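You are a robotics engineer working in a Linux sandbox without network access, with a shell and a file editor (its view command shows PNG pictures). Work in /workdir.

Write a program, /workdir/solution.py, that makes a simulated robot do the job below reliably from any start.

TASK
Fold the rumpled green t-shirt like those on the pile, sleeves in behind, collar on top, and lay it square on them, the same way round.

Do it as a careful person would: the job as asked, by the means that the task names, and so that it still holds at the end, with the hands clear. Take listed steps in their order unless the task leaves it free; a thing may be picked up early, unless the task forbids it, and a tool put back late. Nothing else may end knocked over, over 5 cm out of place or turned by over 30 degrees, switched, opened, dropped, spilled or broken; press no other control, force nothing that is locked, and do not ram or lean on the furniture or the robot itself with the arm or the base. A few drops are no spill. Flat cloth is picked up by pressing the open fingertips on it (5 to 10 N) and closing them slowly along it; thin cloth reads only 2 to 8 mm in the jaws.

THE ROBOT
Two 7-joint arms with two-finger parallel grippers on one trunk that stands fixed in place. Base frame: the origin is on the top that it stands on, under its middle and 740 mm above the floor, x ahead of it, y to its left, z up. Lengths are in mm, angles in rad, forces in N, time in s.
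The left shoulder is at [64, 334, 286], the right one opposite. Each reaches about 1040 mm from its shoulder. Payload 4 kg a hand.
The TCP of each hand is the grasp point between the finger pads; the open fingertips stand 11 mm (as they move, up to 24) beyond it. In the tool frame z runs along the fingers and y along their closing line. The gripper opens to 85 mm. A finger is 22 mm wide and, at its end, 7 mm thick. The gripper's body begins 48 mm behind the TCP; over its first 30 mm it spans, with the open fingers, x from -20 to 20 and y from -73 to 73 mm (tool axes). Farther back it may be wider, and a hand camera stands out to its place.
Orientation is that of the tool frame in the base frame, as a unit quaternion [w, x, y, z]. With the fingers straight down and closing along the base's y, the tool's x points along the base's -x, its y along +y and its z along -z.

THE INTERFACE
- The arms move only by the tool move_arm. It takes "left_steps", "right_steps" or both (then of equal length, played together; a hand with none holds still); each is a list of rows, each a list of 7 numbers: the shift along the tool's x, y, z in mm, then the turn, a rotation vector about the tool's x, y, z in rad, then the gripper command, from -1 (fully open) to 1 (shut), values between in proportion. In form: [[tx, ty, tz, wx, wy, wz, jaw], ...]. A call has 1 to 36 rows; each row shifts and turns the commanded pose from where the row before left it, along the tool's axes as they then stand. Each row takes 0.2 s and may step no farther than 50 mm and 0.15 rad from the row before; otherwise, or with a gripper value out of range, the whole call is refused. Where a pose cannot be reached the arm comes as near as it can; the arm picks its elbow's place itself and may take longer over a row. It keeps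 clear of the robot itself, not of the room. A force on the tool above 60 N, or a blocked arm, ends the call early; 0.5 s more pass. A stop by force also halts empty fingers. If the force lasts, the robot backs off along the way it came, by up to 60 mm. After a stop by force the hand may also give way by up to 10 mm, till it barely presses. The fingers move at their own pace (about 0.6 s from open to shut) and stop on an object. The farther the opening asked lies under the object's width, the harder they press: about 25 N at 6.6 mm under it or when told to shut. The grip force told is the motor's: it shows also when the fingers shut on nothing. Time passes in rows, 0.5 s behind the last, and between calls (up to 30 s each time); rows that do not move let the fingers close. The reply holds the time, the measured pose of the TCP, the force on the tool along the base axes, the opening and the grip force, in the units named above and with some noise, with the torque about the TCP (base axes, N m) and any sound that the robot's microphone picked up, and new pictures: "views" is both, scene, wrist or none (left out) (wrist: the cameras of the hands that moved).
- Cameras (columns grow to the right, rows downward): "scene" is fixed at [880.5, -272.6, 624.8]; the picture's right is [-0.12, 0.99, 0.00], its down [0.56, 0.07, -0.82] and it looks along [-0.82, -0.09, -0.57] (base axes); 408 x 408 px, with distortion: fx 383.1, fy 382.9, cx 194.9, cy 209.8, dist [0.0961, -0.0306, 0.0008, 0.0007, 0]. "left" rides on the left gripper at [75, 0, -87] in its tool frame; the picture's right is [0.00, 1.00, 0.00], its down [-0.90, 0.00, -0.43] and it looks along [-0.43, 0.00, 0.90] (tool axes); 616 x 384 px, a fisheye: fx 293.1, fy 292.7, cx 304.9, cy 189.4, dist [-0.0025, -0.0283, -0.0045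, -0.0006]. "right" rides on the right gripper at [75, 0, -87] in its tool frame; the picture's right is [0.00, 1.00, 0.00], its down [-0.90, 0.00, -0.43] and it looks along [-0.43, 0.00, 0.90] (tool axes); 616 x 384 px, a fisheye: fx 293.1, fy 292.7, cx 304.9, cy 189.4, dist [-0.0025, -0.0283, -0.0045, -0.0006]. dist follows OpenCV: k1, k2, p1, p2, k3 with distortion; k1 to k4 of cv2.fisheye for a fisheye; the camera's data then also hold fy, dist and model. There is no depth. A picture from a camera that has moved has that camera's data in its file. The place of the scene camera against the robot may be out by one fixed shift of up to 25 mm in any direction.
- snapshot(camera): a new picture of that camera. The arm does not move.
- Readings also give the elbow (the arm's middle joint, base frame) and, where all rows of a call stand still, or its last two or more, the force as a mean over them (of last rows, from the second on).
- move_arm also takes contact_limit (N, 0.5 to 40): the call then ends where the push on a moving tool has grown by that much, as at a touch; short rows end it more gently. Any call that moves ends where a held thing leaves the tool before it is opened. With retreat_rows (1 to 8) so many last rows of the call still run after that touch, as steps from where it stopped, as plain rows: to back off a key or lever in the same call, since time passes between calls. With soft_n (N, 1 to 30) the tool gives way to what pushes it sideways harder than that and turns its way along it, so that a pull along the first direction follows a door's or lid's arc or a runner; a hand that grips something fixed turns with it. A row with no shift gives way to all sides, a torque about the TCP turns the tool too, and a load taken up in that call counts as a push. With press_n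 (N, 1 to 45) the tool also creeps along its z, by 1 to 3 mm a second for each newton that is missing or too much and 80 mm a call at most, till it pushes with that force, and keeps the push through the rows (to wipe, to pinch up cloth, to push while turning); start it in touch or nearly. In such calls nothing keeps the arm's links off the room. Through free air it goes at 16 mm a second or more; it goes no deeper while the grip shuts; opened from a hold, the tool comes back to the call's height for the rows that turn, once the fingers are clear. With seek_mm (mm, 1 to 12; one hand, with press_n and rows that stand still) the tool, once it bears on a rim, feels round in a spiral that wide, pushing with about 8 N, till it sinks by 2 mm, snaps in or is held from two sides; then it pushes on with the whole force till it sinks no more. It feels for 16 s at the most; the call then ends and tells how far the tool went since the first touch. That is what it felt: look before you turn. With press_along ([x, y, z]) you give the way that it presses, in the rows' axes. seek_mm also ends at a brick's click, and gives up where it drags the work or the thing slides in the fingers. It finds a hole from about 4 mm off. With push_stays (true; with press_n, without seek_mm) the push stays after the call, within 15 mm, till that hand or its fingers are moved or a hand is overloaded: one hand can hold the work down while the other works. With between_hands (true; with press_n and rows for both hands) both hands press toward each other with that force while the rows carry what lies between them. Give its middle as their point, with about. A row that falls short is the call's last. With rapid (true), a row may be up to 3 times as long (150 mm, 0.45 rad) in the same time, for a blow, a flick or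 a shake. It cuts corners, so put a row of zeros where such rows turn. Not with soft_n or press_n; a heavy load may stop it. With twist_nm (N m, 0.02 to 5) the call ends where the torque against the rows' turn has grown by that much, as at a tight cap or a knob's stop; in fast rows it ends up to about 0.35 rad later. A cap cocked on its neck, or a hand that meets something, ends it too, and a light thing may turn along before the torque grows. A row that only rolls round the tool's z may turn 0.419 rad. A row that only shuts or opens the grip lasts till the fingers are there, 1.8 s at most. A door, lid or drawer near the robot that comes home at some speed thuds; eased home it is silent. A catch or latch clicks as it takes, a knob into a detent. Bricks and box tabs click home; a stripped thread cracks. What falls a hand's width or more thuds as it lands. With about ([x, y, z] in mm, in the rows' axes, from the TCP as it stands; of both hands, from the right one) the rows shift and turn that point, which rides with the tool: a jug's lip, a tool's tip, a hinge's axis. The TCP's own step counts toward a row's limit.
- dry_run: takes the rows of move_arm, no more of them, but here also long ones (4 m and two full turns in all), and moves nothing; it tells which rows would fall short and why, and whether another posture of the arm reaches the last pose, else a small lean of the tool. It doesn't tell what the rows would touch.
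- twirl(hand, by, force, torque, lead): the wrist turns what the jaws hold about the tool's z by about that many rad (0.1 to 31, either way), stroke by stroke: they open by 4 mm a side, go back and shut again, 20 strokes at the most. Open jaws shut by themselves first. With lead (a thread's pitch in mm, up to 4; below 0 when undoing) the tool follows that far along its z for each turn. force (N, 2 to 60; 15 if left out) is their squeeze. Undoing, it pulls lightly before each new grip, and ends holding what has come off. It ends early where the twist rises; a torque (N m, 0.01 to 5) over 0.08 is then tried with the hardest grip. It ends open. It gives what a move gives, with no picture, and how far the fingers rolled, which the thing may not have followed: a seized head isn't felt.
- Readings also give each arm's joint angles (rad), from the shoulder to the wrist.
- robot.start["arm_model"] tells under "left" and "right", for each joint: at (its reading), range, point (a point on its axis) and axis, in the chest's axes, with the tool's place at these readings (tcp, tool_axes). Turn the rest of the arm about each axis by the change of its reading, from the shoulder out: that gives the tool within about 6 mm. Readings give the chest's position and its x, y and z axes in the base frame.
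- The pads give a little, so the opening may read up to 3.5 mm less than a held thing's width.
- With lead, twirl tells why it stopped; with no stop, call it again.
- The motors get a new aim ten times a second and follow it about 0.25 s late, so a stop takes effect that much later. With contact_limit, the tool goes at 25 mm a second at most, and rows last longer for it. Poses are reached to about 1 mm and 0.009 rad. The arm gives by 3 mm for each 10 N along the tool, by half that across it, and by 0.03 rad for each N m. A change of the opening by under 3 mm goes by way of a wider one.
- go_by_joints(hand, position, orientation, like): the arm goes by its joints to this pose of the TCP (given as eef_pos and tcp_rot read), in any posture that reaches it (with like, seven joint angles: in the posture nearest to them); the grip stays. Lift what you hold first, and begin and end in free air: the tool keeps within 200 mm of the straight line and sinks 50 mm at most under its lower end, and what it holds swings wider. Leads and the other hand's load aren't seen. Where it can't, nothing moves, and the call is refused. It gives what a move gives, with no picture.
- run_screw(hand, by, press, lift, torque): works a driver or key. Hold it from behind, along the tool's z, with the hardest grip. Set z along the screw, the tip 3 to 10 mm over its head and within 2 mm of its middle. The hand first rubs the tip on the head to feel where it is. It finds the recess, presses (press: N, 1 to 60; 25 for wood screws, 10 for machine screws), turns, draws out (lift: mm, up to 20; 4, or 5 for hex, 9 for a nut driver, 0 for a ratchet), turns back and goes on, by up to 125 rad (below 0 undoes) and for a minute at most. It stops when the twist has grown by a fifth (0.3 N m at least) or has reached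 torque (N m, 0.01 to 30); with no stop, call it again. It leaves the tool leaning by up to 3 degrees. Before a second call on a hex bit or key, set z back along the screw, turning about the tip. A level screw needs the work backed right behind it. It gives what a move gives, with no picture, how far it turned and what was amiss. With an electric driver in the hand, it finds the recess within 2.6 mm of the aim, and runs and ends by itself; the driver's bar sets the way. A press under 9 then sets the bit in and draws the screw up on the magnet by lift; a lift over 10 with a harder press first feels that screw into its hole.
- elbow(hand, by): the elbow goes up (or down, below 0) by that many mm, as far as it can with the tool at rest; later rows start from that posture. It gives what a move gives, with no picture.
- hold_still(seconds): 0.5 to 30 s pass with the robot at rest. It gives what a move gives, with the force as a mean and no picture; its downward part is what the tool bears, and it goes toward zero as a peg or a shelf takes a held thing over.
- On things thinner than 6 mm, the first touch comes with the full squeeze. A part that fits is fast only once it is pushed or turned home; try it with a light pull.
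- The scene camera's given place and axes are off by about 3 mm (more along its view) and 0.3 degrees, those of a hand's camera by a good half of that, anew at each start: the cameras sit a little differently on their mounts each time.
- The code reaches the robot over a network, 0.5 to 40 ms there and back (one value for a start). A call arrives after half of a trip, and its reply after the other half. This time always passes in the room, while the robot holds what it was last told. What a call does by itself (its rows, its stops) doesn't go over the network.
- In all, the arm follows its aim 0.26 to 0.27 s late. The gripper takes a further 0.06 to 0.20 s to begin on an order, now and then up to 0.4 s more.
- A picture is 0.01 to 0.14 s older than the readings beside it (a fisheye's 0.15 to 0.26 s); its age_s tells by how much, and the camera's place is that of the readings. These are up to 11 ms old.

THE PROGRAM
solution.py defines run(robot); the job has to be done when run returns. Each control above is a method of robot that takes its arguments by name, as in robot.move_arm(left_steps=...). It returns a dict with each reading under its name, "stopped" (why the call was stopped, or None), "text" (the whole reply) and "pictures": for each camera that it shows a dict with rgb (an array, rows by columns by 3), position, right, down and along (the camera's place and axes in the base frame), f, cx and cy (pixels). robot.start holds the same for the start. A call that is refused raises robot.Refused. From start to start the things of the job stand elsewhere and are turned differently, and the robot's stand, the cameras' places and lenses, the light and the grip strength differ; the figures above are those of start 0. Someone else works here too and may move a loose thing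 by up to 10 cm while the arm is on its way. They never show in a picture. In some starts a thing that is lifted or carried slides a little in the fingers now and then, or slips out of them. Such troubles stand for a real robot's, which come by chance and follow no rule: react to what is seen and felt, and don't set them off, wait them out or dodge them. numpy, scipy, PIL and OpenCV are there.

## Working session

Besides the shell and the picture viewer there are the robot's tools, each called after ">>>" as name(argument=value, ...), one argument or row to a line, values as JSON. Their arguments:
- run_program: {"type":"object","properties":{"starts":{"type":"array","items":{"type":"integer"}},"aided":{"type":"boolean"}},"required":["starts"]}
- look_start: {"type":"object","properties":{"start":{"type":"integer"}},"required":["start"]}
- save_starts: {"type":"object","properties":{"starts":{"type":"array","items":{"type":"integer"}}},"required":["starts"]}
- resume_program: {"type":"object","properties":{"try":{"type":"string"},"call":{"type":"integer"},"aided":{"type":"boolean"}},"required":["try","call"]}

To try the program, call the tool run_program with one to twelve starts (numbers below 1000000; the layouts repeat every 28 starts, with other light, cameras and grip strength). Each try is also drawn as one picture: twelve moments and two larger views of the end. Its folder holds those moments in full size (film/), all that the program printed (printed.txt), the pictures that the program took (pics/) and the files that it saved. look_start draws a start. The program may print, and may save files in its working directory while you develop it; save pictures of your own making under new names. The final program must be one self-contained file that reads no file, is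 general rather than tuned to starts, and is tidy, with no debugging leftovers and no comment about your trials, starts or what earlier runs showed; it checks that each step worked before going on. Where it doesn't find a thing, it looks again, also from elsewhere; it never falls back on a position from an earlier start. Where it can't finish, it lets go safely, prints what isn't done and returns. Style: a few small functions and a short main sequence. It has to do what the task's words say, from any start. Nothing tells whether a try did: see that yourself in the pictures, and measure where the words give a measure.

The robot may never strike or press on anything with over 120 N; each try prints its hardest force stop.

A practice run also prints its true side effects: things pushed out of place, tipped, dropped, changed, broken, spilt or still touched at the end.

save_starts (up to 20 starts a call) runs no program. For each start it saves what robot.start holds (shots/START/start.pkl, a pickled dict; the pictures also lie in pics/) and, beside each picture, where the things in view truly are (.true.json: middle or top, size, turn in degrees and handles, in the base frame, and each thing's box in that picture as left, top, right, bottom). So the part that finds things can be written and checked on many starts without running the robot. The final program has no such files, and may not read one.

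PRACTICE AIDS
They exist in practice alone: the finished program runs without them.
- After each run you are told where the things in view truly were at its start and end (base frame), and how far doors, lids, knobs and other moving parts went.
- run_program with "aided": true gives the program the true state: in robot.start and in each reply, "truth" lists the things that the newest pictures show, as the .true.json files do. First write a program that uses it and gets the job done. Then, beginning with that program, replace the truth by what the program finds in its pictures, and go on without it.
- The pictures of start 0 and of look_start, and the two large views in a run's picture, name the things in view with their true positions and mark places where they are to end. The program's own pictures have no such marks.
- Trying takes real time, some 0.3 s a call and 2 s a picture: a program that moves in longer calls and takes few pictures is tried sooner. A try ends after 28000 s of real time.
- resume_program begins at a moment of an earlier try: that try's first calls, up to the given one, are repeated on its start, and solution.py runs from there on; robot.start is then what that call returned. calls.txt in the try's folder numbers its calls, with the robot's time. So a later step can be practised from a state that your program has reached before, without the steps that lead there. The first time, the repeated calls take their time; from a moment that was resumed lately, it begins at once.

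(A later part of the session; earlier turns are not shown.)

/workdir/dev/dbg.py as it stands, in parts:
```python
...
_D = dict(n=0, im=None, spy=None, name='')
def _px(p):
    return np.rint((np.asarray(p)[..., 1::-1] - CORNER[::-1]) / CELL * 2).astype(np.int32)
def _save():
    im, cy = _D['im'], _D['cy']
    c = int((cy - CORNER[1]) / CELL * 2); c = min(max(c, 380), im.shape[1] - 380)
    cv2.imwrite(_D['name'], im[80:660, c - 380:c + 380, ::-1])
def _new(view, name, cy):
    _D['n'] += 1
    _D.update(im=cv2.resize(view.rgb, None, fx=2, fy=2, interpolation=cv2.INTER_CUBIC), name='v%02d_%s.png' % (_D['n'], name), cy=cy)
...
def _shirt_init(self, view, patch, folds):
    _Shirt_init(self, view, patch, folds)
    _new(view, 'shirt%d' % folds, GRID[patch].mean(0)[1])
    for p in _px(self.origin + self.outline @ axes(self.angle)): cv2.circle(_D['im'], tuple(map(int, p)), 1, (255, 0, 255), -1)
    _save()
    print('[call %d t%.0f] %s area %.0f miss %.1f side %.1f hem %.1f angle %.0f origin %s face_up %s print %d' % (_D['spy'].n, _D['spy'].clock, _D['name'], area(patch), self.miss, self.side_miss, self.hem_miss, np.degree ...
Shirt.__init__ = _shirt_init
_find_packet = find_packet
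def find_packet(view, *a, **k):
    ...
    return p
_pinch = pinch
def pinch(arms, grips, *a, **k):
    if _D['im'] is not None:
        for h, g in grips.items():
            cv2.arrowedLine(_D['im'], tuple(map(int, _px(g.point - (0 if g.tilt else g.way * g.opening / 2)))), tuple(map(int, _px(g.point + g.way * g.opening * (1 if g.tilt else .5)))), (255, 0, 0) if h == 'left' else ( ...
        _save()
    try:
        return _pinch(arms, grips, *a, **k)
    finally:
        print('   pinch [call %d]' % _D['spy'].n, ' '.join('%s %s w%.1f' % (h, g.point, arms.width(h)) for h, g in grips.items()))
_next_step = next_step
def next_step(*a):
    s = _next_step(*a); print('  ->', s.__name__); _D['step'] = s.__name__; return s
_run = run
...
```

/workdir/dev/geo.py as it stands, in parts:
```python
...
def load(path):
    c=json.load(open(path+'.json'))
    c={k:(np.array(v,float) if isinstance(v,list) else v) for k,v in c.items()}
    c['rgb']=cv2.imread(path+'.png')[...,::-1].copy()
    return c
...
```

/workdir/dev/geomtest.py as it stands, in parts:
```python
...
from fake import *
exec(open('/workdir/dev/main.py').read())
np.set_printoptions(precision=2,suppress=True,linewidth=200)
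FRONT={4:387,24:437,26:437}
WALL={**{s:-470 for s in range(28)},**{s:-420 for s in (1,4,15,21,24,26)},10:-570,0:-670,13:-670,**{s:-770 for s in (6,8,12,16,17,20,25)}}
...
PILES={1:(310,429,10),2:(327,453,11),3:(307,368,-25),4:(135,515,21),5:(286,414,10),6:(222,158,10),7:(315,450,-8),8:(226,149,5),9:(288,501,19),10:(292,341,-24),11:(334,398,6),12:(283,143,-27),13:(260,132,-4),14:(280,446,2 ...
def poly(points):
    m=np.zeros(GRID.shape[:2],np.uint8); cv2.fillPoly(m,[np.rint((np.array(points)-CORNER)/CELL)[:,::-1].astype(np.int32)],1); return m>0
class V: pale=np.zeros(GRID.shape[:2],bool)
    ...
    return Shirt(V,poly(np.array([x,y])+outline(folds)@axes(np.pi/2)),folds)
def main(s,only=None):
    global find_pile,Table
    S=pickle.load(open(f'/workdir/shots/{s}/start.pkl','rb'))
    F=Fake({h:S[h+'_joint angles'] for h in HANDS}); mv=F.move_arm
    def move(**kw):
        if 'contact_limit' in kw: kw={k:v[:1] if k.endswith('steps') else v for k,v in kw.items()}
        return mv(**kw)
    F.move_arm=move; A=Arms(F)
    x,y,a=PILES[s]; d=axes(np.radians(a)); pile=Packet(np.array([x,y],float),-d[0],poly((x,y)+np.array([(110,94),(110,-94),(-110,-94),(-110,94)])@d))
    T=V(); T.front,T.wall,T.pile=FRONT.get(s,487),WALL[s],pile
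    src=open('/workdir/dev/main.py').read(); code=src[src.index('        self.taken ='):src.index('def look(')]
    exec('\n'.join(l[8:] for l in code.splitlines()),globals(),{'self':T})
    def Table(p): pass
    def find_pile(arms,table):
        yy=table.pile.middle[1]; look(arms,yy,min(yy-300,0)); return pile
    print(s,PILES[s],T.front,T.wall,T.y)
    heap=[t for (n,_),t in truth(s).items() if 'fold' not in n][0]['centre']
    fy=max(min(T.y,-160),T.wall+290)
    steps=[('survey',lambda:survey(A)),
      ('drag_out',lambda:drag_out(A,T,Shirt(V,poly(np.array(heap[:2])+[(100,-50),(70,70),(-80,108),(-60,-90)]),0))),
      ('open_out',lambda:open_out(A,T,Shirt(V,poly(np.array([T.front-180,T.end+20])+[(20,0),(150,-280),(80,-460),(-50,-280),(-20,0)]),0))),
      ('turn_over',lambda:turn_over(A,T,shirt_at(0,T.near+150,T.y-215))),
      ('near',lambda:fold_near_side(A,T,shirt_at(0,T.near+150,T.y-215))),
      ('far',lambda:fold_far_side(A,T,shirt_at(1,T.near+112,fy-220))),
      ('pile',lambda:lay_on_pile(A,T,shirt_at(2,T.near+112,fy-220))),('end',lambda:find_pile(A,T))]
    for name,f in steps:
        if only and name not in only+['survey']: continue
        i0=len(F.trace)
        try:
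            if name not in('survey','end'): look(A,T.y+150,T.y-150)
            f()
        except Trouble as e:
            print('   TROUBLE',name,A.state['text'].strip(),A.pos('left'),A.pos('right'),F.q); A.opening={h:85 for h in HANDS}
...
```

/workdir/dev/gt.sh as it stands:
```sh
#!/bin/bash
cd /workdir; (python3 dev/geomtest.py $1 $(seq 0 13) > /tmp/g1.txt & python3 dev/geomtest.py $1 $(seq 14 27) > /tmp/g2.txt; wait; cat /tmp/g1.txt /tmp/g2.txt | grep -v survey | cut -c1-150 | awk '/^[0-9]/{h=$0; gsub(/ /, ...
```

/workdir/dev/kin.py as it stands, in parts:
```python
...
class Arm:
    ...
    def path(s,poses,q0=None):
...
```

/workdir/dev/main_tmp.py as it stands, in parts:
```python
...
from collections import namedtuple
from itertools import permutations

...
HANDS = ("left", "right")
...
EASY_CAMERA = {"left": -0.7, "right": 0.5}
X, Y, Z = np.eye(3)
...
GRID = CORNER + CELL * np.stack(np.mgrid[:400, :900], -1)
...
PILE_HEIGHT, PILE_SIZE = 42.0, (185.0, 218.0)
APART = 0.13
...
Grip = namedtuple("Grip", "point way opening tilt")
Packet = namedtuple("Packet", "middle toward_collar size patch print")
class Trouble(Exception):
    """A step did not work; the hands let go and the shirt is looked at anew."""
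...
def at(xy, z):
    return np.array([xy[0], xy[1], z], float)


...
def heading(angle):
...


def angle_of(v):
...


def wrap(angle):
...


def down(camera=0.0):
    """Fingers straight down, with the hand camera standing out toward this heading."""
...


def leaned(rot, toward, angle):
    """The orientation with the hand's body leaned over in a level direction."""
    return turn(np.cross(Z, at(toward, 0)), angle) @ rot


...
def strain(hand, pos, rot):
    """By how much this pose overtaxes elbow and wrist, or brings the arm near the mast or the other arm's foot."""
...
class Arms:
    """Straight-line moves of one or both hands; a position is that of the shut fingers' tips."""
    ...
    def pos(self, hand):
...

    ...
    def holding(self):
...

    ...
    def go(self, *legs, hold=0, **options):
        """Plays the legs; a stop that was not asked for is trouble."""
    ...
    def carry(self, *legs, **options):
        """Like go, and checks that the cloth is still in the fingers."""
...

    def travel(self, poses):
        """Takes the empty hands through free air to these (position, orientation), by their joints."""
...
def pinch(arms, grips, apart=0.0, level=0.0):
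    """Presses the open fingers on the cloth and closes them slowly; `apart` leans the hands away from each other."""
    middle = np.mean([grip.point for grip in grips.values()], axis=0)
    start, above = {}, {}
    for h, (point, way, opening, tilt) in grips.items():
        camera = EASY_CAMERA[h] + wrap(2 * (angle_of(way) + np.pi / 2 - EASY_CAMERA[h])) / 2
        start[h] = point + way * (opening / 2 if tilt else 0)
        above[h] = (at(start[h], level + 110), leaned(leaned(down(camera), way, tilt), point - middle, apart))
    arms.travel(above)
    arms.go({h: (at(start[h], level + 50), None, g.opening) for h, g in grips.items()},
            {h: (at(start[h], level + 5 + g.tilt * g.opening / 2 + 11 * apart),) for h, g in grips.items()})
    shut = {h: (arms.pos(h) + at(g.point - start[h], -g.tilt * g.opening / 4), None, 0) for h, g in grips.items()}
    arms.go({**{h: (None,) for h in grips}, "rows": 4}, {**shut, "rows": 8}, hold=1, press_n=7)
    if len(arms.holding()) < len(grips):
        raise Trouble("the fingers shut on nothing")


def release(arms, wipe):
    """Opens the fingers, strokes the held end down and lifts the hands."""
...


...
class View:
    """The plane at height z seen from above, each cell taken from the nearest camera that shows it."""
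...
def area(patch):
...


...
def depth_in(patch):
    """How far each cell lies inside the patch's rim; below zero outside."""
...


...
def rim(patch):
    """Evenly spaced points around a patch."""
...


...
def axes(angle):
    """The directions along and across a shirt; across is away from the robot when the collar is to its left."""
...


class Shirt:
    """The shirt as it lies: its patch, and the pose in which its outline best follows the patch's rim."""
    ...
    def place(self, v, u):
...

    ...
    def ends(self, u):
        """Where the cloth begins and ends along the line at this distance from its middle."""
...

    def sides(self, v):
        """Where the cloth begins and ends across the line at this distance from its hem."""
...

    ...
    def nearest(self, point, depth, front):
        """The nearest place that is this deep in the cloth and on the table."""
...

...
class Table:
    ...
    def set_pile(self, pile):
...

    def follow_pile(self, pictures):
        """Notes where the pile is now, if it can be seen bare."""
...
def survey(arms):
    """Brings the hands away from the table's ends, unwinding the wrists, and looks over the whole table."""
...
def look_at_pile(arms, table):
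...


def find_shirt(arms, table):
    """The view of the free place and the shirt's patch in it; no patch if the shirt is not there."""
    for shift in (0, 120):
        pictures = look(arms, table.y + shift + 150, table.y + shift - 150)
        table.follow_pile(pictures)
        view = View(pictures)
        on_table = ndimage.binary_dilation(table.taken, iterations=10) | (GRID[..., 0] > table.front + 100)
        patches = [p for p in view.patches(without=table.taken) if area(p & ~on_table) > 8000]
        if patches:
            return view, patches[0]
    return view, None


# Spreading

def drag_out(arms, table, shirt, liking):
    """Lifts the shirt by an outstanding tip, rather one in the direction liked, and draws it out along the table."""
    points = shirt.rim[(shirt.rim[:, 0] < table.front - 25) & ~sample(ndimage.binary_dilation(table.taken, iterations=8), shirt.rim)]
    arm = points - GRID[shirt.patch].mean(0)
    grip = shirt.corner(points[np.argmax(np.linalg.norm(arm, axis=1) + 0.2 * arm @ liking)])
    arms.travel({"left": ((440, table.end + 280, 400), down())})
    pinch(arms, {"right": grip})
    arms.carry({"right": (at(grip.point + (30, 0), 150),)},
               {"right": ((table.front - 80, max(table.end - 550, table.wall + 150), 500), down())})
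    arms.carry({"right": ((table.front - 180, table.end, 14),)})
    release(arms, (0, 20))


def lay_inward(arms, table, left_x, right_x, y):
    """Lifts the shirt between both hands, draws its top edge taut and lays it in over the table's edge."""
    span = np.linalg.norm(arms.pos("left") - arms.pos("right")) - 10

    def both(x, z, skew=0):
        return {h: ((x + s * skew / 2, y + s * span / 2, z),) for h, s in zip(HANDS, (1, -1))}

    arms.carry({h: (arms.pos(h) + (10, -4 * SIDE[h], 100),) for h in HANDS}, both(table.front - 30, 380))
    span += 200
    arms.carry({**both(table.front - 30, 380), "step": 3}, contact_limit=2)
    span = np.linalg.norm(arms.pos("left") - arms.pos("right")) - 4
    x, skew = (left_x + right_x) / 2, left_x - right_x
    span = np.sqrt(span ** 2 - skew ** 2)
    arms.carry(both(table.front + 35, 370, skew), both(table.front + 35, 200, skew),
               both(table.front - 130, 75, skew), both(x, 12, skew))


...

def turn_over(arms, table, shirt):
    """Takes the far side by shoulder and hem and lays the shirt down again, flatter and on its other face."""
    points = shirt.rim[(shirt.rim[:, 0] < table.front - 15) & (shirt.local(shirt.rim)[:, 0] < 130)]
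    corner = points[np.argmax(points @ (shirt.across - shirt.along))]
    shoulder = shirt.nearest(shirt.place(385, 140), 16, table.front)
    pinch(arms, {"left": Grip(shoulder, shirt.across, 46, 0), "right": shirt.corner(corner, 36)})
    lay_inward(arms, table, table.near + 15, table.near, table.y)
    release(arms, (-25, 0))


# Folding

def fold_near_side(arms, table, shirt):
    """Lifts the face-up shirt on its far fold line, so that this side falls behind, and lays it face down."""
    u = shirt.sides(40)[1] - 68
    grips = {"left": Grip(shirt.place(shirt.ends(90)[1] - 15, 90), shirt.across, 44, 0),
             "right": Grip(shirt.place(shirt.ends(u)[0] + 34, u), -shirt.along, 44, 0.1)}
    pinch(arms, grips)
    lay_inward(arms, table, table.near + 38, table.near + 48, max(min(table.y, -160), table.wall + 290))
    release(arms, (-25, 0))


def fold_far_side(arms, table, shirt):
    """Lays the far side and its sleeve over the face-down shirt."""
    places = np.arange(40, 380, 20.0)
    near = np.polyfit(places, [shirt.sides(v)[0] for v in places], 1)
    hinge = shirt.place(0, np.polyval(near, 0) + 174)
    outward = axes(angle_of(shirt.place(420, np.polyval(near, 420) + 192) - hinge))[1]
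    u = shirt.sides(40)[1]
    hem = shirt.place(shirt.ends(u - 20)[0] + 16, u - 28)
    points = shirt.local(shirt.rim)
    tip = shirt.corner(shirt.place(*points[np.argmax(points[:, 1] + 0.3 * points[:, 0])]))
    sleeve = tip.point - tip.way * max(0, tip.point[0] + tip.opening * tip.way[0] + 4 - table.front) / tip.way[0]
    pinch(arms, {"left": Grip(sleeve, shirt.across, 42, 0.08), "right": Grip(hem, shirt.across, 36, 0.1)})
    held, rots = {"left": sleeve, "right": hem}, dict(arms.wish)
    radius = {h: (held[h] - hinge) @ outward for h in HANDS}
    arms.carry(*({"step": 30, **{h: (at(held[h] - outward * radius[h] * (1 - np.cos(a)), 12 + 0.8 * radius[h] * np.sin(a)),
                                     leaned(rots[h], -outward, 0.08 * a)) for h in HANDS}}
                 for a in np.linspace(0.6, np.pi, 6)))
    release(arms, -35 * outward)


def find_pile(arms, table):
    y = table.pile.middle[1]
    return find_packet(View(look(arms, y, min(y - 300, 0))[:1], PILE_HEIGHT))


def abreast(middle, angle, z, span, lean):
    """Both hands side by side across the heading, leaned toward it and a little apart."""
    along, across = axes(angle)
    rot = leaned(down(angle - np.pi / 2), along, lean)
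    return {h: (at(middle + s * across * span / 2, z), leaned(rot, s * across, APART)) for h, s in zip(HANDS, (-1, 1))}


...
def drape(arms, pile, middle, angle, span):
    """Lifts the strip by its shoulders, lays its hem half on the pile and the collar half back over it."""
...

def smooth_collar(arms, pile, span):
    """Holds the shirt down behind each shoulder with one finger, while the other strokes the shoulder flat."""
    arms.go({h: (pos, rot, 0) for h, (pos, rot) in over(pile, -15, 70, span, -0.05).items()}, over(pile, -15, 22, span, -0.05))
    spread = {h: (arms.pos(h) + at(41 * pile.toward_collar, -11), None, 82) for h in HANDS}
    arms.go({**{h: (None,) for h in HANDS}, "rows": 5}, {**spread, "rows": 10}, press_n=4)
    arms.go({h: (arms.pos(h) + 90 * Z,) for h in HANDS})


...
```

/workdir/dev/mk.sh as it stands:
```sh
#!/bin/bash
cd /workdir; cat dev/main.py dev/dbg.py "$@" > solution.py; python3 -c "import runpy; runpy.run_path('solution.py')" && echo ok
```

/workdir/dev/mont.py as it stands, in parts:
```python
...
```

```bash
cd /workdir && cp dev/main_tmp.py dev/main.py && rm dev/main_tmp.py && python3 - <<'E'
s=open('dev/main.py').read()
def rep(a,b):
    global s
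    assert s.count(a)==1,a
    s=s.replace(a,b)
def between(a,b,new):
    global s
    i=s.index(a); j=s.index(b,i) if b else len(s)
    s=s[:i]+new+s[j:]
between('def find_shirt(','# Spreading','''def find_shirt(arms, table):
    """A view of the free place and the shirt's patch in it; no patch if the shirt is not there."""
    for y in (table.y, table.y + 120):
        pictures = look(arms, y + 150, y - 150)
        table.follow_pile(pictures)
        view = View(pictures)
        patches = [p for p in view.patches(without=table.taken) if GRID[p][:, 1].mean() < table.end + 50]
        if patches:
            return view, patches[0]
    return view, None


''')
between('def drag_out(','def lay_inward(','''def make_room(arms, table, hand):
    """Takes the other hand out of this one's way."""
    if hand == "right":
        arms.travel({"left": ((440, max(table.end + 280, arms.pos(hand)[1] + 250), 400), down())})
    else:
        arms.travel({"right": ((440, max(table.y - 330, table.wall + 130), 400), down())})


def draw_out(arms, table, hand):
    """Lifts the held shirt high and draws it out along the free place."""
    x, y, z = arms.pos(hand)
    begin = max(table.end - 550, table.wall + 150) if hand == "right" else table.y - 40
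    arms.carry({hand: ((min(x + 30, table.front), y, min(z + 150, 450)),)}, {hand: ((table.front - 80, begin, 500), down())})
    arms.carry({hand: ((table.front - 180, table.end, 14),)})
    release(arms, (0, 20))


def drag_out(arms, table, shirt, liking):
    """Draws the shirt out by an outstanding tip, rather one in the direction liked."""
    points = shirt.rim[(shirt.rim[:, 0] < table.front - 25) & (shirt.rim[:, 1] < table.end + 45)]
    arm = points - GRID[shirt.patch].mean(0)
    make_room(arms, table, "right")
    pinch(arms, {"right": shirt.corner(points[np.argmax(np.linalg.norm(arm, axis=1) + 0.2 * arm @ liking)])})
    draw_out(arms, table, "right")


def take_back(arms, table):
    """Draws a shirt that lies badly on or beside the pile back to the free place."""
    view = View(look_at_pile(arms, table), PILE_HEIGHT / 2)
    beside = view.patches(without=table.taken)
    point = GRID.reshape(-1, 2)[np.argmax(depth_in(beside[0]))] if beside else table.pile.middle
    make_room(arms, table, "left")
    pinch(arms, {"left": Grip(point, Y[:2], 60, 0)}, level=0 if beside else PILE_HEIGHT + 5)
    draw_out(arms, table, "left")


''')
between('def turn_over(','# Folding','''def side_grips(table, shirt):
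    """Grips on the shoulder and the hem's corner of the far side."""
    points = shirt.rim[shirt.rim[:, 0] < table.front - 15]
    local = shirt.local(points)
    corner = points[np.argmax(local[:, 1] - local[:, 0] - 2 * np.clip(local[:, 0] - 130, 0, None))]
    shoulder = shirt.nearest(shirt.place(385, 140), 16, table.front)
    return {"left": Grip(shoulder, shirt.across, 46, 0), "right": shirt.corner(corner, 36)}


def turn_over(arms, table, shirt):
    """Lifts the shirt by its far side and lays it down again, flatter and on its other face."""
    pinch(arms, side_grips(table, shirt))
    lay_inward(arms, table, table.near + 15, table.near, table.y)
    release(arms, (-25, 0))


''')
rep("u = shirt.sides(40)[1] - 68","u = shirt.sides(40)[1] - 58")
rep("shirt.place(shirt.ends(90)[1] - 15, 90)","shirt.place(shirt.ends(96)[1] - 15, 96)")
rep('''    arms.carry(*({"step": 30, **{h: (at(held[h] - outward * radius[h] * (1 - np.cos(a)), 12 + 0.8 * radius[h] * np.sin(a)),
                                     leaned(rots[h], -outward, 0.08 * a)) for h in HANDS}}
                 for a in np.linspace(0.6, np.pi, 6)))
    release(arms, -35 * outward)
''','''    swing = {"left": 7 * shirt.along - radius["left"] * outward, "right": -radius["right"] * outward}
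    arms.carry(*({"step": 30, **{h: (at(held[h] + swing[h] * (1 - np.cos(a)), 12 + 0.8 * radius[h] * np.sin(a)),
                                     leaned(rots[h], -outward, 0.08 * a)) for h in HANDS}}
                 for a in np.linspace(0.6, np.pi, 6)))
    release(arms, -50 * outward)
''')
between('def find_pile(','def abreast(','')
between('def smooth_collar(',None,'''def smooth_shoulder(arms, table, side):
    """Holds the shirt down behind a shoulder with one finger, while the other strokes the shoulder flat."""
    pile = table.pile
    point = pile.middle + 15 * pile.toward_collar + 68 * side * axes(angle_of(pile.toward_collar))[1]
    rots = {h: leaned(down(easy_camera(h, pile.toward_collar)), pile.toward_collar, 0.05) for h in HANDS}
    hand = min(HANDS, key=lambda h: strain(h, at(point + 40 * pile.toward_collar, PILE_HEIGHT + 10), rots[h]))
    make_room(arms, table, hand)
    arms.travel({hand: (at(point, PILE_HEIGHT + 110), rots[hand])})
    arms.go({hand: (None, None, 0), "rows": 3}, {hand: (at(point, PILE_HEIGHT + 22),), "step": 30})
    spread = arms.pos(hand) + at(41 * pile.toward_collar, -11)
    arms.go({hand: (None,), "rows": 5}, {hand: (spread, None, 82), "rows": 10}, press_n=4)
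    arms.go({hand: (arms.pos(hand) + 90 * Z,)})


def lies_square(arms, table):
    """Whether the pile's top shows one outline and the print where the pile had them."""
    pile = table.pile
    return any(np.linalg.norm(top.middle - pile.middle) < 20 and top.toward_collar @ pile.toward_collar > 0.97
               and (top.size < pile.size + 45).all() and len(top.print) > 0.5 * len(pile.print)
               and np.linalg.norm(top.print.mean(0) - pile.print.mean(0)) < 40
               for top in packets(View(look_at_pile(arms, table), PILE_HEIGHT + 20)))


def lay_on_pile(arms, table, shirt):
    """Takes the folded strip by both shoulders and lays it, folded in half, on the pile."""
    if not table.follow_pile(look_at_pile(arms, table)):
        raise Trouble("the pile is not in view")
    u, span = np.mean(shirt.sides(380)), 146
    spots = {h: shirt.place(shirt.ends(u + s * span / 2)[1] - 52, u + s * span / 2) for h, s in zip(HANDS, (-1, 1))}
    pinch(arms, {h: Grip(spots[h], shirt.along, 64, 0.14) for h in HANDS}, APART)
    drape(arms, table.pile, np.mean(list(spots.values()), axis=0), shirt.angle, span - 5)
    release(arms, 40 * table.pile.toward_collar)
    for side in (-1, 1):
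        smooth_shoulder(arms, table, side)
    if not lies_square(arms, table):
        raise Trouble("the shirt does not lie square on the pile")


# The job

def let_go(arms, table):
    """Opens and raises the hands; a shirt that hangs from one of them is first laid on the free place."""
    keep = [h for h in arms.holding() if arms.pos(h)[2] > 150 or arms.pos(h)[1] > table.end + 50][:1]
    free = [h for h in HANDS if h not in keep]
    with suppress(Trouble):
        arms.go({h: (None, None, 40) for h in free}, hold=1)
        arms.go({h: (at(arms.pos(h), max(arms.pos(h)[2], 130)),) for h in free})
    with suppress(Trouble):
        for hand in keep:
            make_room(arms, table, hand)
            draw_out(arms, table, hand)


def next_step(arms, table, done, stuck):
    """Looks at the shirt and returns the step that suits it as it lies, with what that step needs."""
    view, patch = find_shirt(arms, table)
    if patch is None:
        return (take_back,)
    for folds, (before, step) in enumerate([(fold_near_side, fold_far_side), (fold_far_side, lay_on_pile)], 1):
        if done[-1:] == [before] and not stuck and (shirt := Shirt(view, patch, folds)).miss < 12 - folds:
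            return step, shirt
    shirt = Shirt(view, patch, 0)
    if done[-1:] == [drag_out] and not stuck:
        return open_out, shirt
    if shirt.face_up and shirt.along[1] > 0.9 and max(shirt.side_miss, shirt.hem_miss) < 9 and area(patch) > 115000 and not stuck:
        return fold_near_side, shirt
    span = np.linalg.norm(np.subtract(*(grip.point for grip in side_grips(table, shirt).values())))
    if area(patch) > 70000 and abs(wrap(shirt.angle - 2)) < 1.75 and 260 < span < 460 and done[-5:] != [turn_over] * 5 and not stuck:
        return turn_over, shirt
    return drag_out, shirt, shirt.along if area(patch) > 90000 else heading(np.pi / 2 + 0.4 * len(done))


def run(robot):
    arms, done, troubles = Arms(robot), [], 0
    try:
        table = survey(arms)
    except Trouble as trouble:
        return print("Not done, the shirt was not touched:", trouble)
    while lay_on_pile not in done and len(done) < 24 and troubles < 6:
        try:
            step, *needs = next_step(arms, table, done, troubles >= 2)
            step(arms, table, *needs)
            done, troubles = done + [step], 0
        except Trouble as trouble:
            print("Looking again:", trouble)
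            let_go(arms, table)
            troubles += 1
    if lay_on_pile not in done:
        print("Not done: the shirt does not lie folded on the pile.")
''')
rep('from itertools import permutations','from contextlib import suppress\nfrom itertools import permutations')
rep('''        camera = EASY_CAMERA[h] + wrap(2 * (angle_of(way) + np.pi / 2 - EASY_CAMERA[h])) / 2
''','')
rep('leaned(leaned(down(camera), way, tilt)','leaned(leaned(down(easy_camera(h, way)), way, tilt)')
rep('''def leaned(rot''','''def easy_camera(hand, way):
    """Of the two headings of the hand camera with which the fingers close along `way`, the one that suits the wrist."""
    return EASY_CAMERA[hand] + wrap(2 * (angle_of(way) + np.pi / 2 - EASY_CAMERA[hand])) / 2


def leaned(rot''')
open('dev/main.py','w').write(s)

s=open('dev/dbg.py').read()
between('_find_packet = find_packet','_pinch = pinch','''_packets = packets
def packets(view):
    ps = _packets(view); keep = dict(_D)
    if _D.get('quiet'): return ps
    _new(view, 'pile', ps[0].middle[1] if ps else 300)
    for p in ps:
        cv2.polylines(_D['im'], [_px(cv2.boxPoints(cv2.minAreaRect(GRID[p.patch].astype(np.float32))))], True, (255, 0, 255), 1)
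        print('[%d] %s' % (_D['spy'].n, _D['name'][:-4]), p.middle, 'out %.1f' % np.degrees(angle_of(-p.toward_collar)), p.size, 'print', p.print.mean(0), len(p.print) * 4)
    _save(); keep['n'] = _D['n']; _D.update(keep)
    return ps
_find_shirt = find_shirt
def find_shirt(arms, table):
    _D['quiet'] = True; was = table.pile.middle
    try: return _find_shirt(arms, table)
    finally:
        _D['quiet'] = False
        if np.linalg.norm(table.pile.middle - was) > 15: print('  pile followed to', table.pile.middle, table.pile.size)
''')
rep("print('  ->', s.__name__); _D['step'] = s.__name__","_D['step'] = s[0].__name__; print('  ->', _D['step'], end='')")
rep("""print('[call %d t%.0f] %s area %.0f miss %.1f side %.1f hem %.1f angle %.0f origin %s face_up %s print %d' % (_D['spy'].n, _D['spy'].clock, _D['name'], area(patch), self.miss, self.side_miss, self.hem_miss, np.degrees(self.angle), self.origin, self.face_up, len(self.print) * 4))""",
"""print('[%d] %s %.0fk miss %.1f/%.0f/%.0f ang %.0f print %d' % (_D['spy'].n, _D['name'][:-4], area(patch) / 1000, self.miss, self.side_miss, self.hem_miss, np.degrees(self.angle), len(self.print) * 4), end='')""")
rep("""print('   pinch [call %d]' % _D['spy'].n, ' '.join('%s %s w%.1f' % (h, g.point, arms.width(h)) for h, g in grips.items()))""","""print('', ' '.join('%s(%.0f,%.0f) w%.1f' % (h[0], *g.point, arms.width(h)) for h, g in grips.items()))""")
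open('dev/dbg.py','w').write(s)

s=open('dev/geomtest.py').read()
rep("global find_pile,Table","global Table,lies_square")
rep("pile=Packet(np.array([x,y],float),-d[0],poly((x,y)+np.array([(110,94),(110,-94),(-110,-94),(-110,94)])@d))","pile=Packet(np.array([x,y],float),-d[0],None,poly((x,y)+np.array([(110,94),(110,-94),(-110,-94),(-110,94)])@d),None)")
between("    T=V(); T.front","    print(s,PILES","""    T=_Table.__new__(_Table); T.front,T.wall=FRONT.get(s,487),WALL[s]; T.near=max(T.front-350,75.); T.set_pile(pile); T.follow_pile=lambda p:True
    def Table(p): pass
    def lies_square(arms,table): return look_at_pile(arms,table)
""")
rep("def main(s,","_Table=Table\nPILES.update({4:(143,523,21),21:(242,550,-15),24:(241,527,28),26:(170,540,-14),10:(294,345,-22),14:(284,450,28),25:(241,87,-18)})\ndef main(s,")
rep("(-60,-90)]),0))),","(-60,-90)]),0),Y[:2])),")
rep(",('end',lambda:find_pile(A,T))]",",\n      ('back',lambda:(make_room(A,T,'left'),pinch(A,{'left':Grip(pile.middle,Y[:2],60,0)},level=47),draw_out(A,T,'left')))]")
open('dev/geomtest.py','w').write(s)
s=open('dev/fake.py').read()
open('dev/fake.py','w').write(s)
E
cat > dev/refit.py <<'E'
# refits the shirt on the looks of earlier runs and draws the chosen step: refit.py run...
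import sys,glob,re,os; sys.path.insert(0,'/workdir/dev')
from geo import load
runs=[os.path.abspath(r) for r in sys.argv[1:]]
exec(open('/workdir/dev/main.py').read()+open('/workdir/dev/dbg.py').read())
def looks(run):
    ns=sorted(os.path.basename(f)[:3] for f in glob.glob(f'{run}/pics/*_left.png'))[1:]
    for n in ns:
        try: p=[load(f'{run}/pics/{n}_{h}') for h in HANDS]
        except Exception: continue
        if all(abs(q['position'][2]-505)<25 and q['position'][0]>500 for q in p): yield n,p
class Done(Exception): pass
class A:
    def width(s,h): return 0
def _pinch(*a,**k): raise Done
def make_room(*a): pass
if __name__=='__main__':
  for run in runs:
    d='/tmp/refit/'+os.path.basename(run); os.system(f'rm -rf {d}; mkdir -p {d}'); os.chdir(d); _D['n']=0
    _D['spy']=A(); _D['spy'].n=0
    L=list(looks(run)); T=Table(L[0][1]); print(run,T.front,T.wall,T.y)
    for n,p in L[1:]:
        look=lambda *a:p; _D['spy'].n=int(n)
        try:
            step,*needs=next_step(A(),T,[],False); step(A(),T,*needs)
        except Done: pass
        except Trouble as e: print(e)
E
python3 dev/refit.py runs/020_start{2,6} runs/021_start{12,16}
```

```text
[0] v01_pile [327.5 453.8] out 11.1 [184.3 214.3] print [351.  454.5] 5228
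/workdir/runs/020_start2 492.0 -464.0 -60.0
[9] v02_shirt0 35k miss 16.9/16/40 ang 94 print 0  -> drag_out r(186,-112) w0.0
[24] v03_shirt0 59k miss 15.7/17/40 ang 0 print 0  -> drag_out r(313,151) w0.0
[41] v04_shirt0 82k miss 13.8/16/40 ang 26 print 3896  -> drag_out r(126,96) w0.0
[56] v05_shirt0 64k miss 15.6/19/40 ang 13 print 4360  -> drag_out r(303,158) w0.0
[71] v06_shirt0 80k miss 14.1/16/40 ang 22 print 3912  -> drag_out r(130,104) w0.0
[84] v07_shirt0 60k miss 15.7/31/40 ang 196 print 0  -> drag_out r(305,143) w0.0
[99] v08_shirt0 133k miss 11.2/9/30 ang 86 print 4800  -> turn_over l(436,74) w0.0 r(405,-246) w0.0
[113] v09_shirt0 125k miss 8.8/3/3 ang 89 print 0  -> turn_over l(396,112) w0.0 r(375,-237) w0.0
[0] v01_pile [224.8 148.2] out 8.8 [199.5 218.6] print [245.  151.6] 4428
/workdir/runs/020_start6 490.0 -754.0 -260.0
  pile followed to [245.2 136.3] [172.  219.7]
[10] v02_shirt0 34k miss 16.8/28/21 ang 279 print 0  -> drag_out r(181,-319) w0.0
[24] v03_shirt0 54k miss 16.1/33/40 ang 201 print 0  -> drag_out r(302,-60) w0.0
[42] v04_shirt0 76k miss 14.0/16/40 ang 22 print 4472  -> drag_out r(128,-97) w0.0
[57] v05_shirt0 51k miss 15.9/33/40 ang 197 print 0  -> drag_out r(297,-50) w0.0
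[71] v06_shirt0 39k miss 15.4/37/40 ang 276 print 0  -> drag_out r(375,-80) w0.0
[86] v07_shirt0 126k miss 11.2/15/34 ang 284 print 0  -> drag_out r(157,-392) w0.0
[99] v08_shirt0 64k miss 15.4/23/40 ang 205 print 0  -> drag_out r(306,-55) w0.0
[113] v09_shirt0 34k miss 16.4/40/26 ang 190 print 0  -> drag_out r(257,-235) w0.0
[0] v01_pile [287.6 140.2] out -26.6 [196.8 226.3] print [300.3 120.3] 4564
/workdir/runs/021_start12 490.0 -758.0 -288.0
  pile followed to [288.  123.3] [200.4 208.2]
[10] v02_shirt0 34k miss 17.1/18/40 ang 1 print 0  -> drag_out r(185,-434) w0.0
[25] v03_shirt0 72k miss 14.1/20/40 ang 194 print 0  -> drag_out r(301,-91) w0.0
[41] v04_shirt0 82k miss 14.0/5/40 ang 41 print 984  -> turn_over l(414,-286) w0.0 r(203,-480) w0.0
[59] v05_shirt0 107k miss 13.4/16/40 ang 78 print 0  -> turn_over l(426,-184) w0.0 r(289,-437) w0.0
[73] v06_shirt0 63k miss 15.5/24/40 ang 7 print 0  -> drag_out r(319,-82) w0.0
[88] v07_shirt0 75k miss 14.9/24/40 ang 31 print 0  -> drag_out r(154,-73) w0.0
[101] v08_shirt0 65k miss 15.1/27/40 ang 15 print 0  -> drag_out r(316,-81) w0.0
[116] v09_shirt0 79k miss 14.5/23/40 ang 32 print 0  -> drag_out r(145,-66) w0.0
[129] v10_shirt0 52k miss 16.0/23/26 ang 265 print 0  -> drag_out r(318,-85) w0.0
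[0] v01_pile [258.1 127.1] out 13.9 [203.4 218.4] print [278.4 131.9] 3884
/workdir/runs/021_start16 488.0 -758.0 -290.0
[10] v02_shirt0 36k miss 17.0/40/40 ang 83 print 0  -> drag_out r(157,-436) w0.0
[25] v03_shirt0 59k miss 15.9/18/40 ang 8 print 0  -> drag_out r(320,-95) w0.0
[41] v04_shirt0 110k miss 11.3/25/3 ang 189 print 0  -> drag_out r(156,-485) w0.0
[57] v05_shirt0 58k miss 15.8/40/33 ang 103 print 0  -> drag_out r(309,-75) w0.0
[72] v06_shirt0 116k miss 11.6/26/3 ang 193 print 0  -> turn_over l(136,-168) w0.0 r(396,-107) w0.0
[87] v07_shirt0 68k miss 15.0/24/40 ang 179 print 0  -> drag_out r(311,-87) w0.0
[101] v08_shirt0 118k miss 11.7/26/3 ang 189 print 0  -> turn_over l(138,-154) w0.0 r(413,-112) w0.0
[114] v09_shirt0 64k miss 15.3/16/16 ang 119 print 0  -> drag_out r(307,-84) w0.0
[127] v10_shirt0 105k miss 12.4/24/3 ang 181 print 0  -> drag_out r(147,-89) w0.0
```

```bash
cd /workdir && dev/gt.sh "pile back" | cut -c1-160
```

```text
0 (257,152,11)   pile            n221 arm  134 hand-hand  cam   10 wall   80 wr pole  119 own  163 ex  -43 q6 1.89 L q3 0.7 q7 -1.6..1.7  R q3 0.2 q7 -2.5..0.5
0 (257,152,11)   back            n 85 arm  254 hand-fore  cam  234 wall   80 wr pole  221 own  266 ex   82 q6 1.88 L q3 0.1 q7 -1.1..-0.4  R q3 0.0 q7 -0.4..0.5
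1 (310,429,10)   pile            n227 arm  129 up-fore    cam    3 wall   37 el pole  140 own  205 ex -125 q6 2.04 L q3 1.5 q7 -1.4..2.2  R q3 0.2 q7 -2.6..0.5
1 (310,429,10)   back            n 86 arm  214 hand-hand  cam  150 wall   37 el pole  288 own  260 ex   43 q6 1.88 L q3 0.6 q7 -1.0..0.4  R q3 0.0 q7 -0.7..-0.1
2 (327,453,11)   pile            n228 arm  134 hand-hand  cam    8 wall   78 el pole  138 own  232 ex  -71 q6 1.91 L q3 1.9 q7 -1.6..2.2  R q3 0.2 q7 -2.6..0.5
2 (327,453,11)   back            n 86 arm  263 hand-hand  cam  200 wall   78 el pole  288 own  260 ex   53 q6 1.88 L q3 0.6 q7 -1.0..0.4  R q3 0.0 q7 -0.7..0.0
3 (307,368,-25)   pile            n225 arm   99 up-fore    cam    8 wall   78 el pole  111 own  210 ex    7 q6 1.92 L q3 1.5 q7 -1.6..3.1  R q3 0.3 q7 -2.8..0.0
3 (307,368,-25)   back            n 85 arm  259 hand-hand  cam  196 wall   78 el pole  282 own  250 ex   50 q6 1.89 L q3 0.5 q7 -1.0..0.2  R q3 0.0 q7 -0.7..0.0
4 (143,523,21)   pile            n238 arm   91 up-hand    cam   -5 wall   37 el pole  106 own  188 ex -152 q6 2.04 L q3 1.9 q7 -1.8..2.9  R q3 0.3 q7 -2.5..1.0
4 (143,523,21)   back            n 88 arm  242 hand-fore  cam  156 wall   37 el pole   83 own  171 ex  -71 q6 2.04 L q3 2.1 q7 -0.6..1.2  R q3 0.0 q7 -0.7..-0.1
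5 (286,414,10)   pile            n227 arm  113 up-fore    cam    8 wall   78 el pole  120 own  177 ex -121 q6 1.99 L q3 1.7 q7 -1.6..2.2  R q3 0.2 q7 -2.6..0.5
5 (286,414,10)   back            n 86 arm  263 hand-hand  cam  200 wall   78 el pole  290 own  241 ex   27 q6 1.89 L q3 0.6 q7 -1.0..0.4  R q3 0.0 q7 -0.7..0.0
6 (222,158,10)   pile            n222 arm  133 up-fore    cam   10 wall  136 wr pole  119 own  145 ex  -49 q6 1.88 L q3 0.8 q7 -1.6..1.8  R q3 0.2 q7 -2.6..0.6
6 (222,158,10)   back            n 85 arm  272 hand-up    cam  244 wall  136 wr pole  223 own  236 ex   59 q6 1.86 L q3 0.1 q7 -1.1..-0.4  R q3 0.0 q7 -0.4..0.6
7 (315,450,-8)   pile            n228 arm   90 up-fore    cam    8 wall   78 el pole  135 own  240 ex  -57 q6 1.95 L q3 1.9 q7 -1.6..2.6  R q3 0.3 q7 -2.8..0.1
7 (315,450,-8)   back            n 86 arm  263 hand-hand  cam  200 wall   78 el pole  289 own  260 ex   45 q6 1.89 L q3 0.6 q7 -1.0..0.4  R q3 0.0 q7 -0.7..0.0
8 (226,149,5)   pile            n222 arm  143 up-hand    cam   10 wall  136 wr pole  119 own  149 ex  -45 q6 1.88 L q3 0.7 q7 -1.6..1.9  R q3 0.2 q7 -2.7..0.6
8 (226,149,5)   back            n 85 arm  272 hand-up    cam  244 wall  136 wr pole  222 own  246 ex   66 q6 1.86 L q3 0.1 q7 -1.1..-0.4  R q3 0.0 q7 -0.4..0.6
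9 (288,501,19)   pile            n230 arm  135 hand-hand  cam    8 wall   78 el pole  138 own  209 ex -163 q6 2.04 L q3 1.6 q7 -1.6..2.3  R q3 0.2 q7 -2.5..0.0
9 (288,501,19)   back            n 87 arm  263 hand-hand  cam  200 wall   78 el pole  296 own  260 ex   23 q6 1.90 L q3 0.7 q7 -1.1..0.7  R q3 0.0 q7 -0.7..0.0
10 (294,345,-22)   pile            n225 arm  104 up-fore    cam    8 wall  106 wr pole  109 own  185 ex  -22 q6 1.90 L q3 2.2 q7 -1.6..2.5  R q3 0.3 q7 -2.8..0.
10 (294,345,-22)   back            n 85 arm  300 fore-fore  cam  244 wall  106 wr pole  276 own  234 ex   44 q6 1.90 L q3 0.4 q7 -1.0..0.1  R q3 0.0 q7 -0.7..0.
11 (334,398,6)   pile            n227 arm  133 hand-hand  cam    8 wall   78 el pole  138 own  216 ex  -35 q6 1.88 L q3 2.1 q7 -1.6..2.1  R q3 0.2 q7 -2.6..0.5
11 (334,398,6)   back            n 85 arm  263 hand-hand  cam  200 wall   78 el pole  284 own  265 ex   65 q6 1.88 L q3 0.5 q7 -1.0..0.3  R q3 0.0 q7 -0.7..0.0
12 (283,143,-27)   pile            n224 arm  143 fore-fore  cam    8 wall  280 wr pole  115 own  194 ex   -7 q6 1.89 L q3 0.3 q7 -1.6..2.3  R q3 0.2 q7 -2.8..0.
12 (283,143,-27)   back            n 85 arm  255 hand-up    cam  244 wall  100 wr pole  217 own  291 ex  101 q6 1.86 L q3 0.1 q7 -1.1..-0.4  R q3 0.0 q7 -0.4..0
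13 (260,132,-4)   pile            n221 arm  128 hand-hand  cam   11 wall   80 wr pole  118 own  170 ex  -33 q6 1.90 L q3 0.5 q7 -1.6..1.9  R q3 0.2 q7 -2.8..0.5
13 (260,132,-4)   back            n 84 arm  250 hand-fore  cam  228 wall   80 wr pole  219 own  281 ex   92 q6 1.85 L q3 0.1 q7 -1.1..-0.4  R q3 0.0 q7 -0.4..0.
14 (284,450,28)   pile            n228 arm  129 up-fore    cam    8 wall   78 el pole  138 own  184 ex -156 q6 2.01 L q3 1.6 q7 -1.6..2.0  R q3 0.2 q7 -2.3..0.8
14 (284,450,28)   back            n 86 arm  263 hand-hand  cam  200 wall   78 el pole  293 own  254 ex   23 q6 1.89 L q3 0.7 q7 -1.0..0.5  R q3 0.0 q7 -0.7..0.0
15 (295,402,4)   pile            n226 arm  116 up-fore    cam    3 wall   37 el pole  115 own  184 ex -121 q6 2.04 L q3 1.5 q7 -1.4..2.2  R q3 0.2 q7 -2.7..0.4
15 (295,402,4)   back            n 85 arm  214 hand-hand  cam  150 wall   37 el pole  288 own  246 ex   36 q6 1.88 L q3 0.6 q7 -1.0..0.3  R q3 0.0 q7 -0.7..-0.1
16 (255,128,14)   pile            n221 arm  127 hand-hand  cam   11 wall  100 wr pole  115 own  179 ex  -35 q6 1.89 L q3 0.6 q7 -1.6..1.5  R q3 0.1 q7 -2.4..0.7
16 (255,128,14)   back            n 85 arm  255 hand-up    cam  244 wall  100 wr pole  215 own  280 ex   91 q6 1.86 L q3 0.1 q7 -1.1..-0.5  R q3 0.0 q7 -0.4..0.
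17 (340,76,-6)   pile            n221 arm  131 fore-fore  cam   11 wall   80 wr pole  112 own  251 ex   27 q6 1.89 L q3 0.1 q7 -1.6..1.4  R q3 0.2 q7 -2.6..0.7
17 (340,76,-6)   back            n 84 arm  237 hand-up    cam  244 wall   80 wr pole  209 own  378 ex  151 q6 1.89 L q3 0.1 q7 -1.1..-0.6  R q3 0.0 q7 -0.2..0.7
18 (279,445,-1)   pile            n228 arm   85 up-fore    cam    8 wall   78 el pole  122 own  201 ex -126 q6 2.04 L q3 1.6 q7 -1.6..2.5  R q3 0.3 q7 -2.8..0.2
18 (279,445,-1)   back            n 86 arm  263 hand-hand  cam  200 wall   78 el pole  293 own  247 ex   19 q6 1.89 L q3 0.7 q7 -1.0..0.5  R q3 0.0 q7 -0.7..0.0
19 (292,473,11)   pile            n229 arm  101 up-fore    cam    8 wall   78 el pole  138 own  217 ex -139 q6 2.03 L q3 1.6 q7 -1.6..2.3  R q3 0.2 q7 -2.7..0.5
19 (292,473,11)   back            n 87 arm  263 hand-hand  cam  200 wall   78 el pole  294 own  260 ex   27 q6 1.89 L q3 0.7 q7 -1.0..0.6  R q3 0.0 q7 -0.7..0.0
20 (237,117,-24)   pile            n224 arm   93 hand-hand  cam    9 wall   80 wr pole  112 own  170 ex  -29 q6 1.88 L q3 0.2 q7 -1.6..2.1  R q3 0.2 q7 -2.9..0.
20 (237,117,-24)   back            n 85 arm  244 hand-up    cam  244 wall   80 wr pole  211 own  277 ex   86 q6 1.86 L q3 0.1 q7 -1.1..-0.5  R q3 0.0 q7 -0.3..0
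21 (242,550,-15)   pile            n238 arm  152 fore-fore  cam    3 wall   37 el pole  126 own  154 ex -111 q6 2.04 L q3 2.0 q7 -1.4..2.9  R q3 0.3 q7 -2.9..-0
21 (242,550,-15)   back            n 88 arm  214 hand-hand  cam  150 wall   37 el pole  299 own  260 ex   -6 q6 1.91 L q3 1.0 q7 -1.2..0.9  R q3 0.0 q7 -0.7..-0
22 (305,362,-21)   pile            n225 arm  105 up-fore    cam    8 wall   78 el pole  104 own  201 ex  -10 q6 1.91 L q3 2.2 q7 -1.6..2.5  R q3 0.3 q7 -2.8..0.
22 (305,362,-21)   back            n 85 arm  258 hand-hand  cam  194 wall   78 el pole  281 own  247 ex   49 q6 1.89 L q3 0.5 q7 -1.0..0.1  R q3 0.0 q7 -0.7..0.
23 (292,416,-10)   pile            n227 arm   86 up-fore    cam    8 wall   78 el pole  122 own  203 ex  -73 q6 1.98 L q3 1.8 q7 -1.6..2.6  R q3 0.3 q7 -2.8..0.
23 (292,416,-10)   back            n 86 arm  263 hand-hand  cam  200 wall   78 el pole  289 own  247 ex   32 q6 1.89 L q3 0.6 q7 -1.0..0.4  R q3 0.0 q7 -0.7..0.
24 (241,527,28)   pile            n230 arm   89 up-hand    cam   -1 wall   37 el pole  105 own  210 ex -198 q6 2.04 L q3 1.6 q7 -1.7..2.3  R q3 0.2 q7 -2.4..0.7
24 (241,527,28)   back            n 88 arm  228 hand-hand  cam  147 wall   37 el pole  286 own  216 ex  -22 q6 1.94 L q3 1.1 q7 -1.2..0.8  R q3 0.0 q7 -0.7..-0.
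25 (241,87,-18)   pile            n225 arm  101 hand-hand  cam    9 wall   80 wr pole  111 own  185 ex  -22 q6 1.88 L q3 0.2 q7 -1.6..1.8  R q3 0.2 q7 -2.9..0.7
25 (241,87,-18)   back            n 85 arm  234 hand-up    cam  244 wall   80 wr pole  207 own  303 ex  100 q6 1.88 L q3 0.0 q7 -1.1..-0.5  R q3 0.0 q7 -0.3..0.
26 (170,540,-14)   pile            n237 arm  111 fore-fore  cam   -1 wall   37 el pole  105 own  120 ex -120 q6 2.04 L q3 2.0 q7 -1.7..3.1  R q3 0.3 q7 -2.9..-0
26 (170,540,-14)   back            n 88 arm  228 hand-hand  cam  147 wall   37 el pole  131 own  202 ex  -58 q6 2.03 L q3 2.1 q7 -0.6..1.1  R q3 0.0 q7 -0.7..-0
27 (288,416,32)   pile            n228 arm  107 up-fore    cam    8 wall  114 el pole  138 own  158 ex -111 q6 1.96 L q3 1.7 q7 -1.6..0.9  R q3 0.2 q7 -2.4..-0.
27 (288,416,32)   back            n 86 arm  263 hand-hand  cam  200 wall   78 el pole  289 own  244 ex   29 q6 1.89 L q3 0.6 q7 -1.0..0.4  R q3 0.0 q7 -0.7..0.0
```

```bash
cd /workdir && python3 dev/mont.py /tmp/a.png 4 0.5 /tmp/refit/020_start2/v0[46]*.png /tmp/refit/020_start6/v0[47]*.png /tmp/refit/021_start12/v0[4579]*.png /tmp/refit/021_start16/v0[468]*.png /tmp/refit/021_start16/v10*.png
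```

```text
(no output)
```

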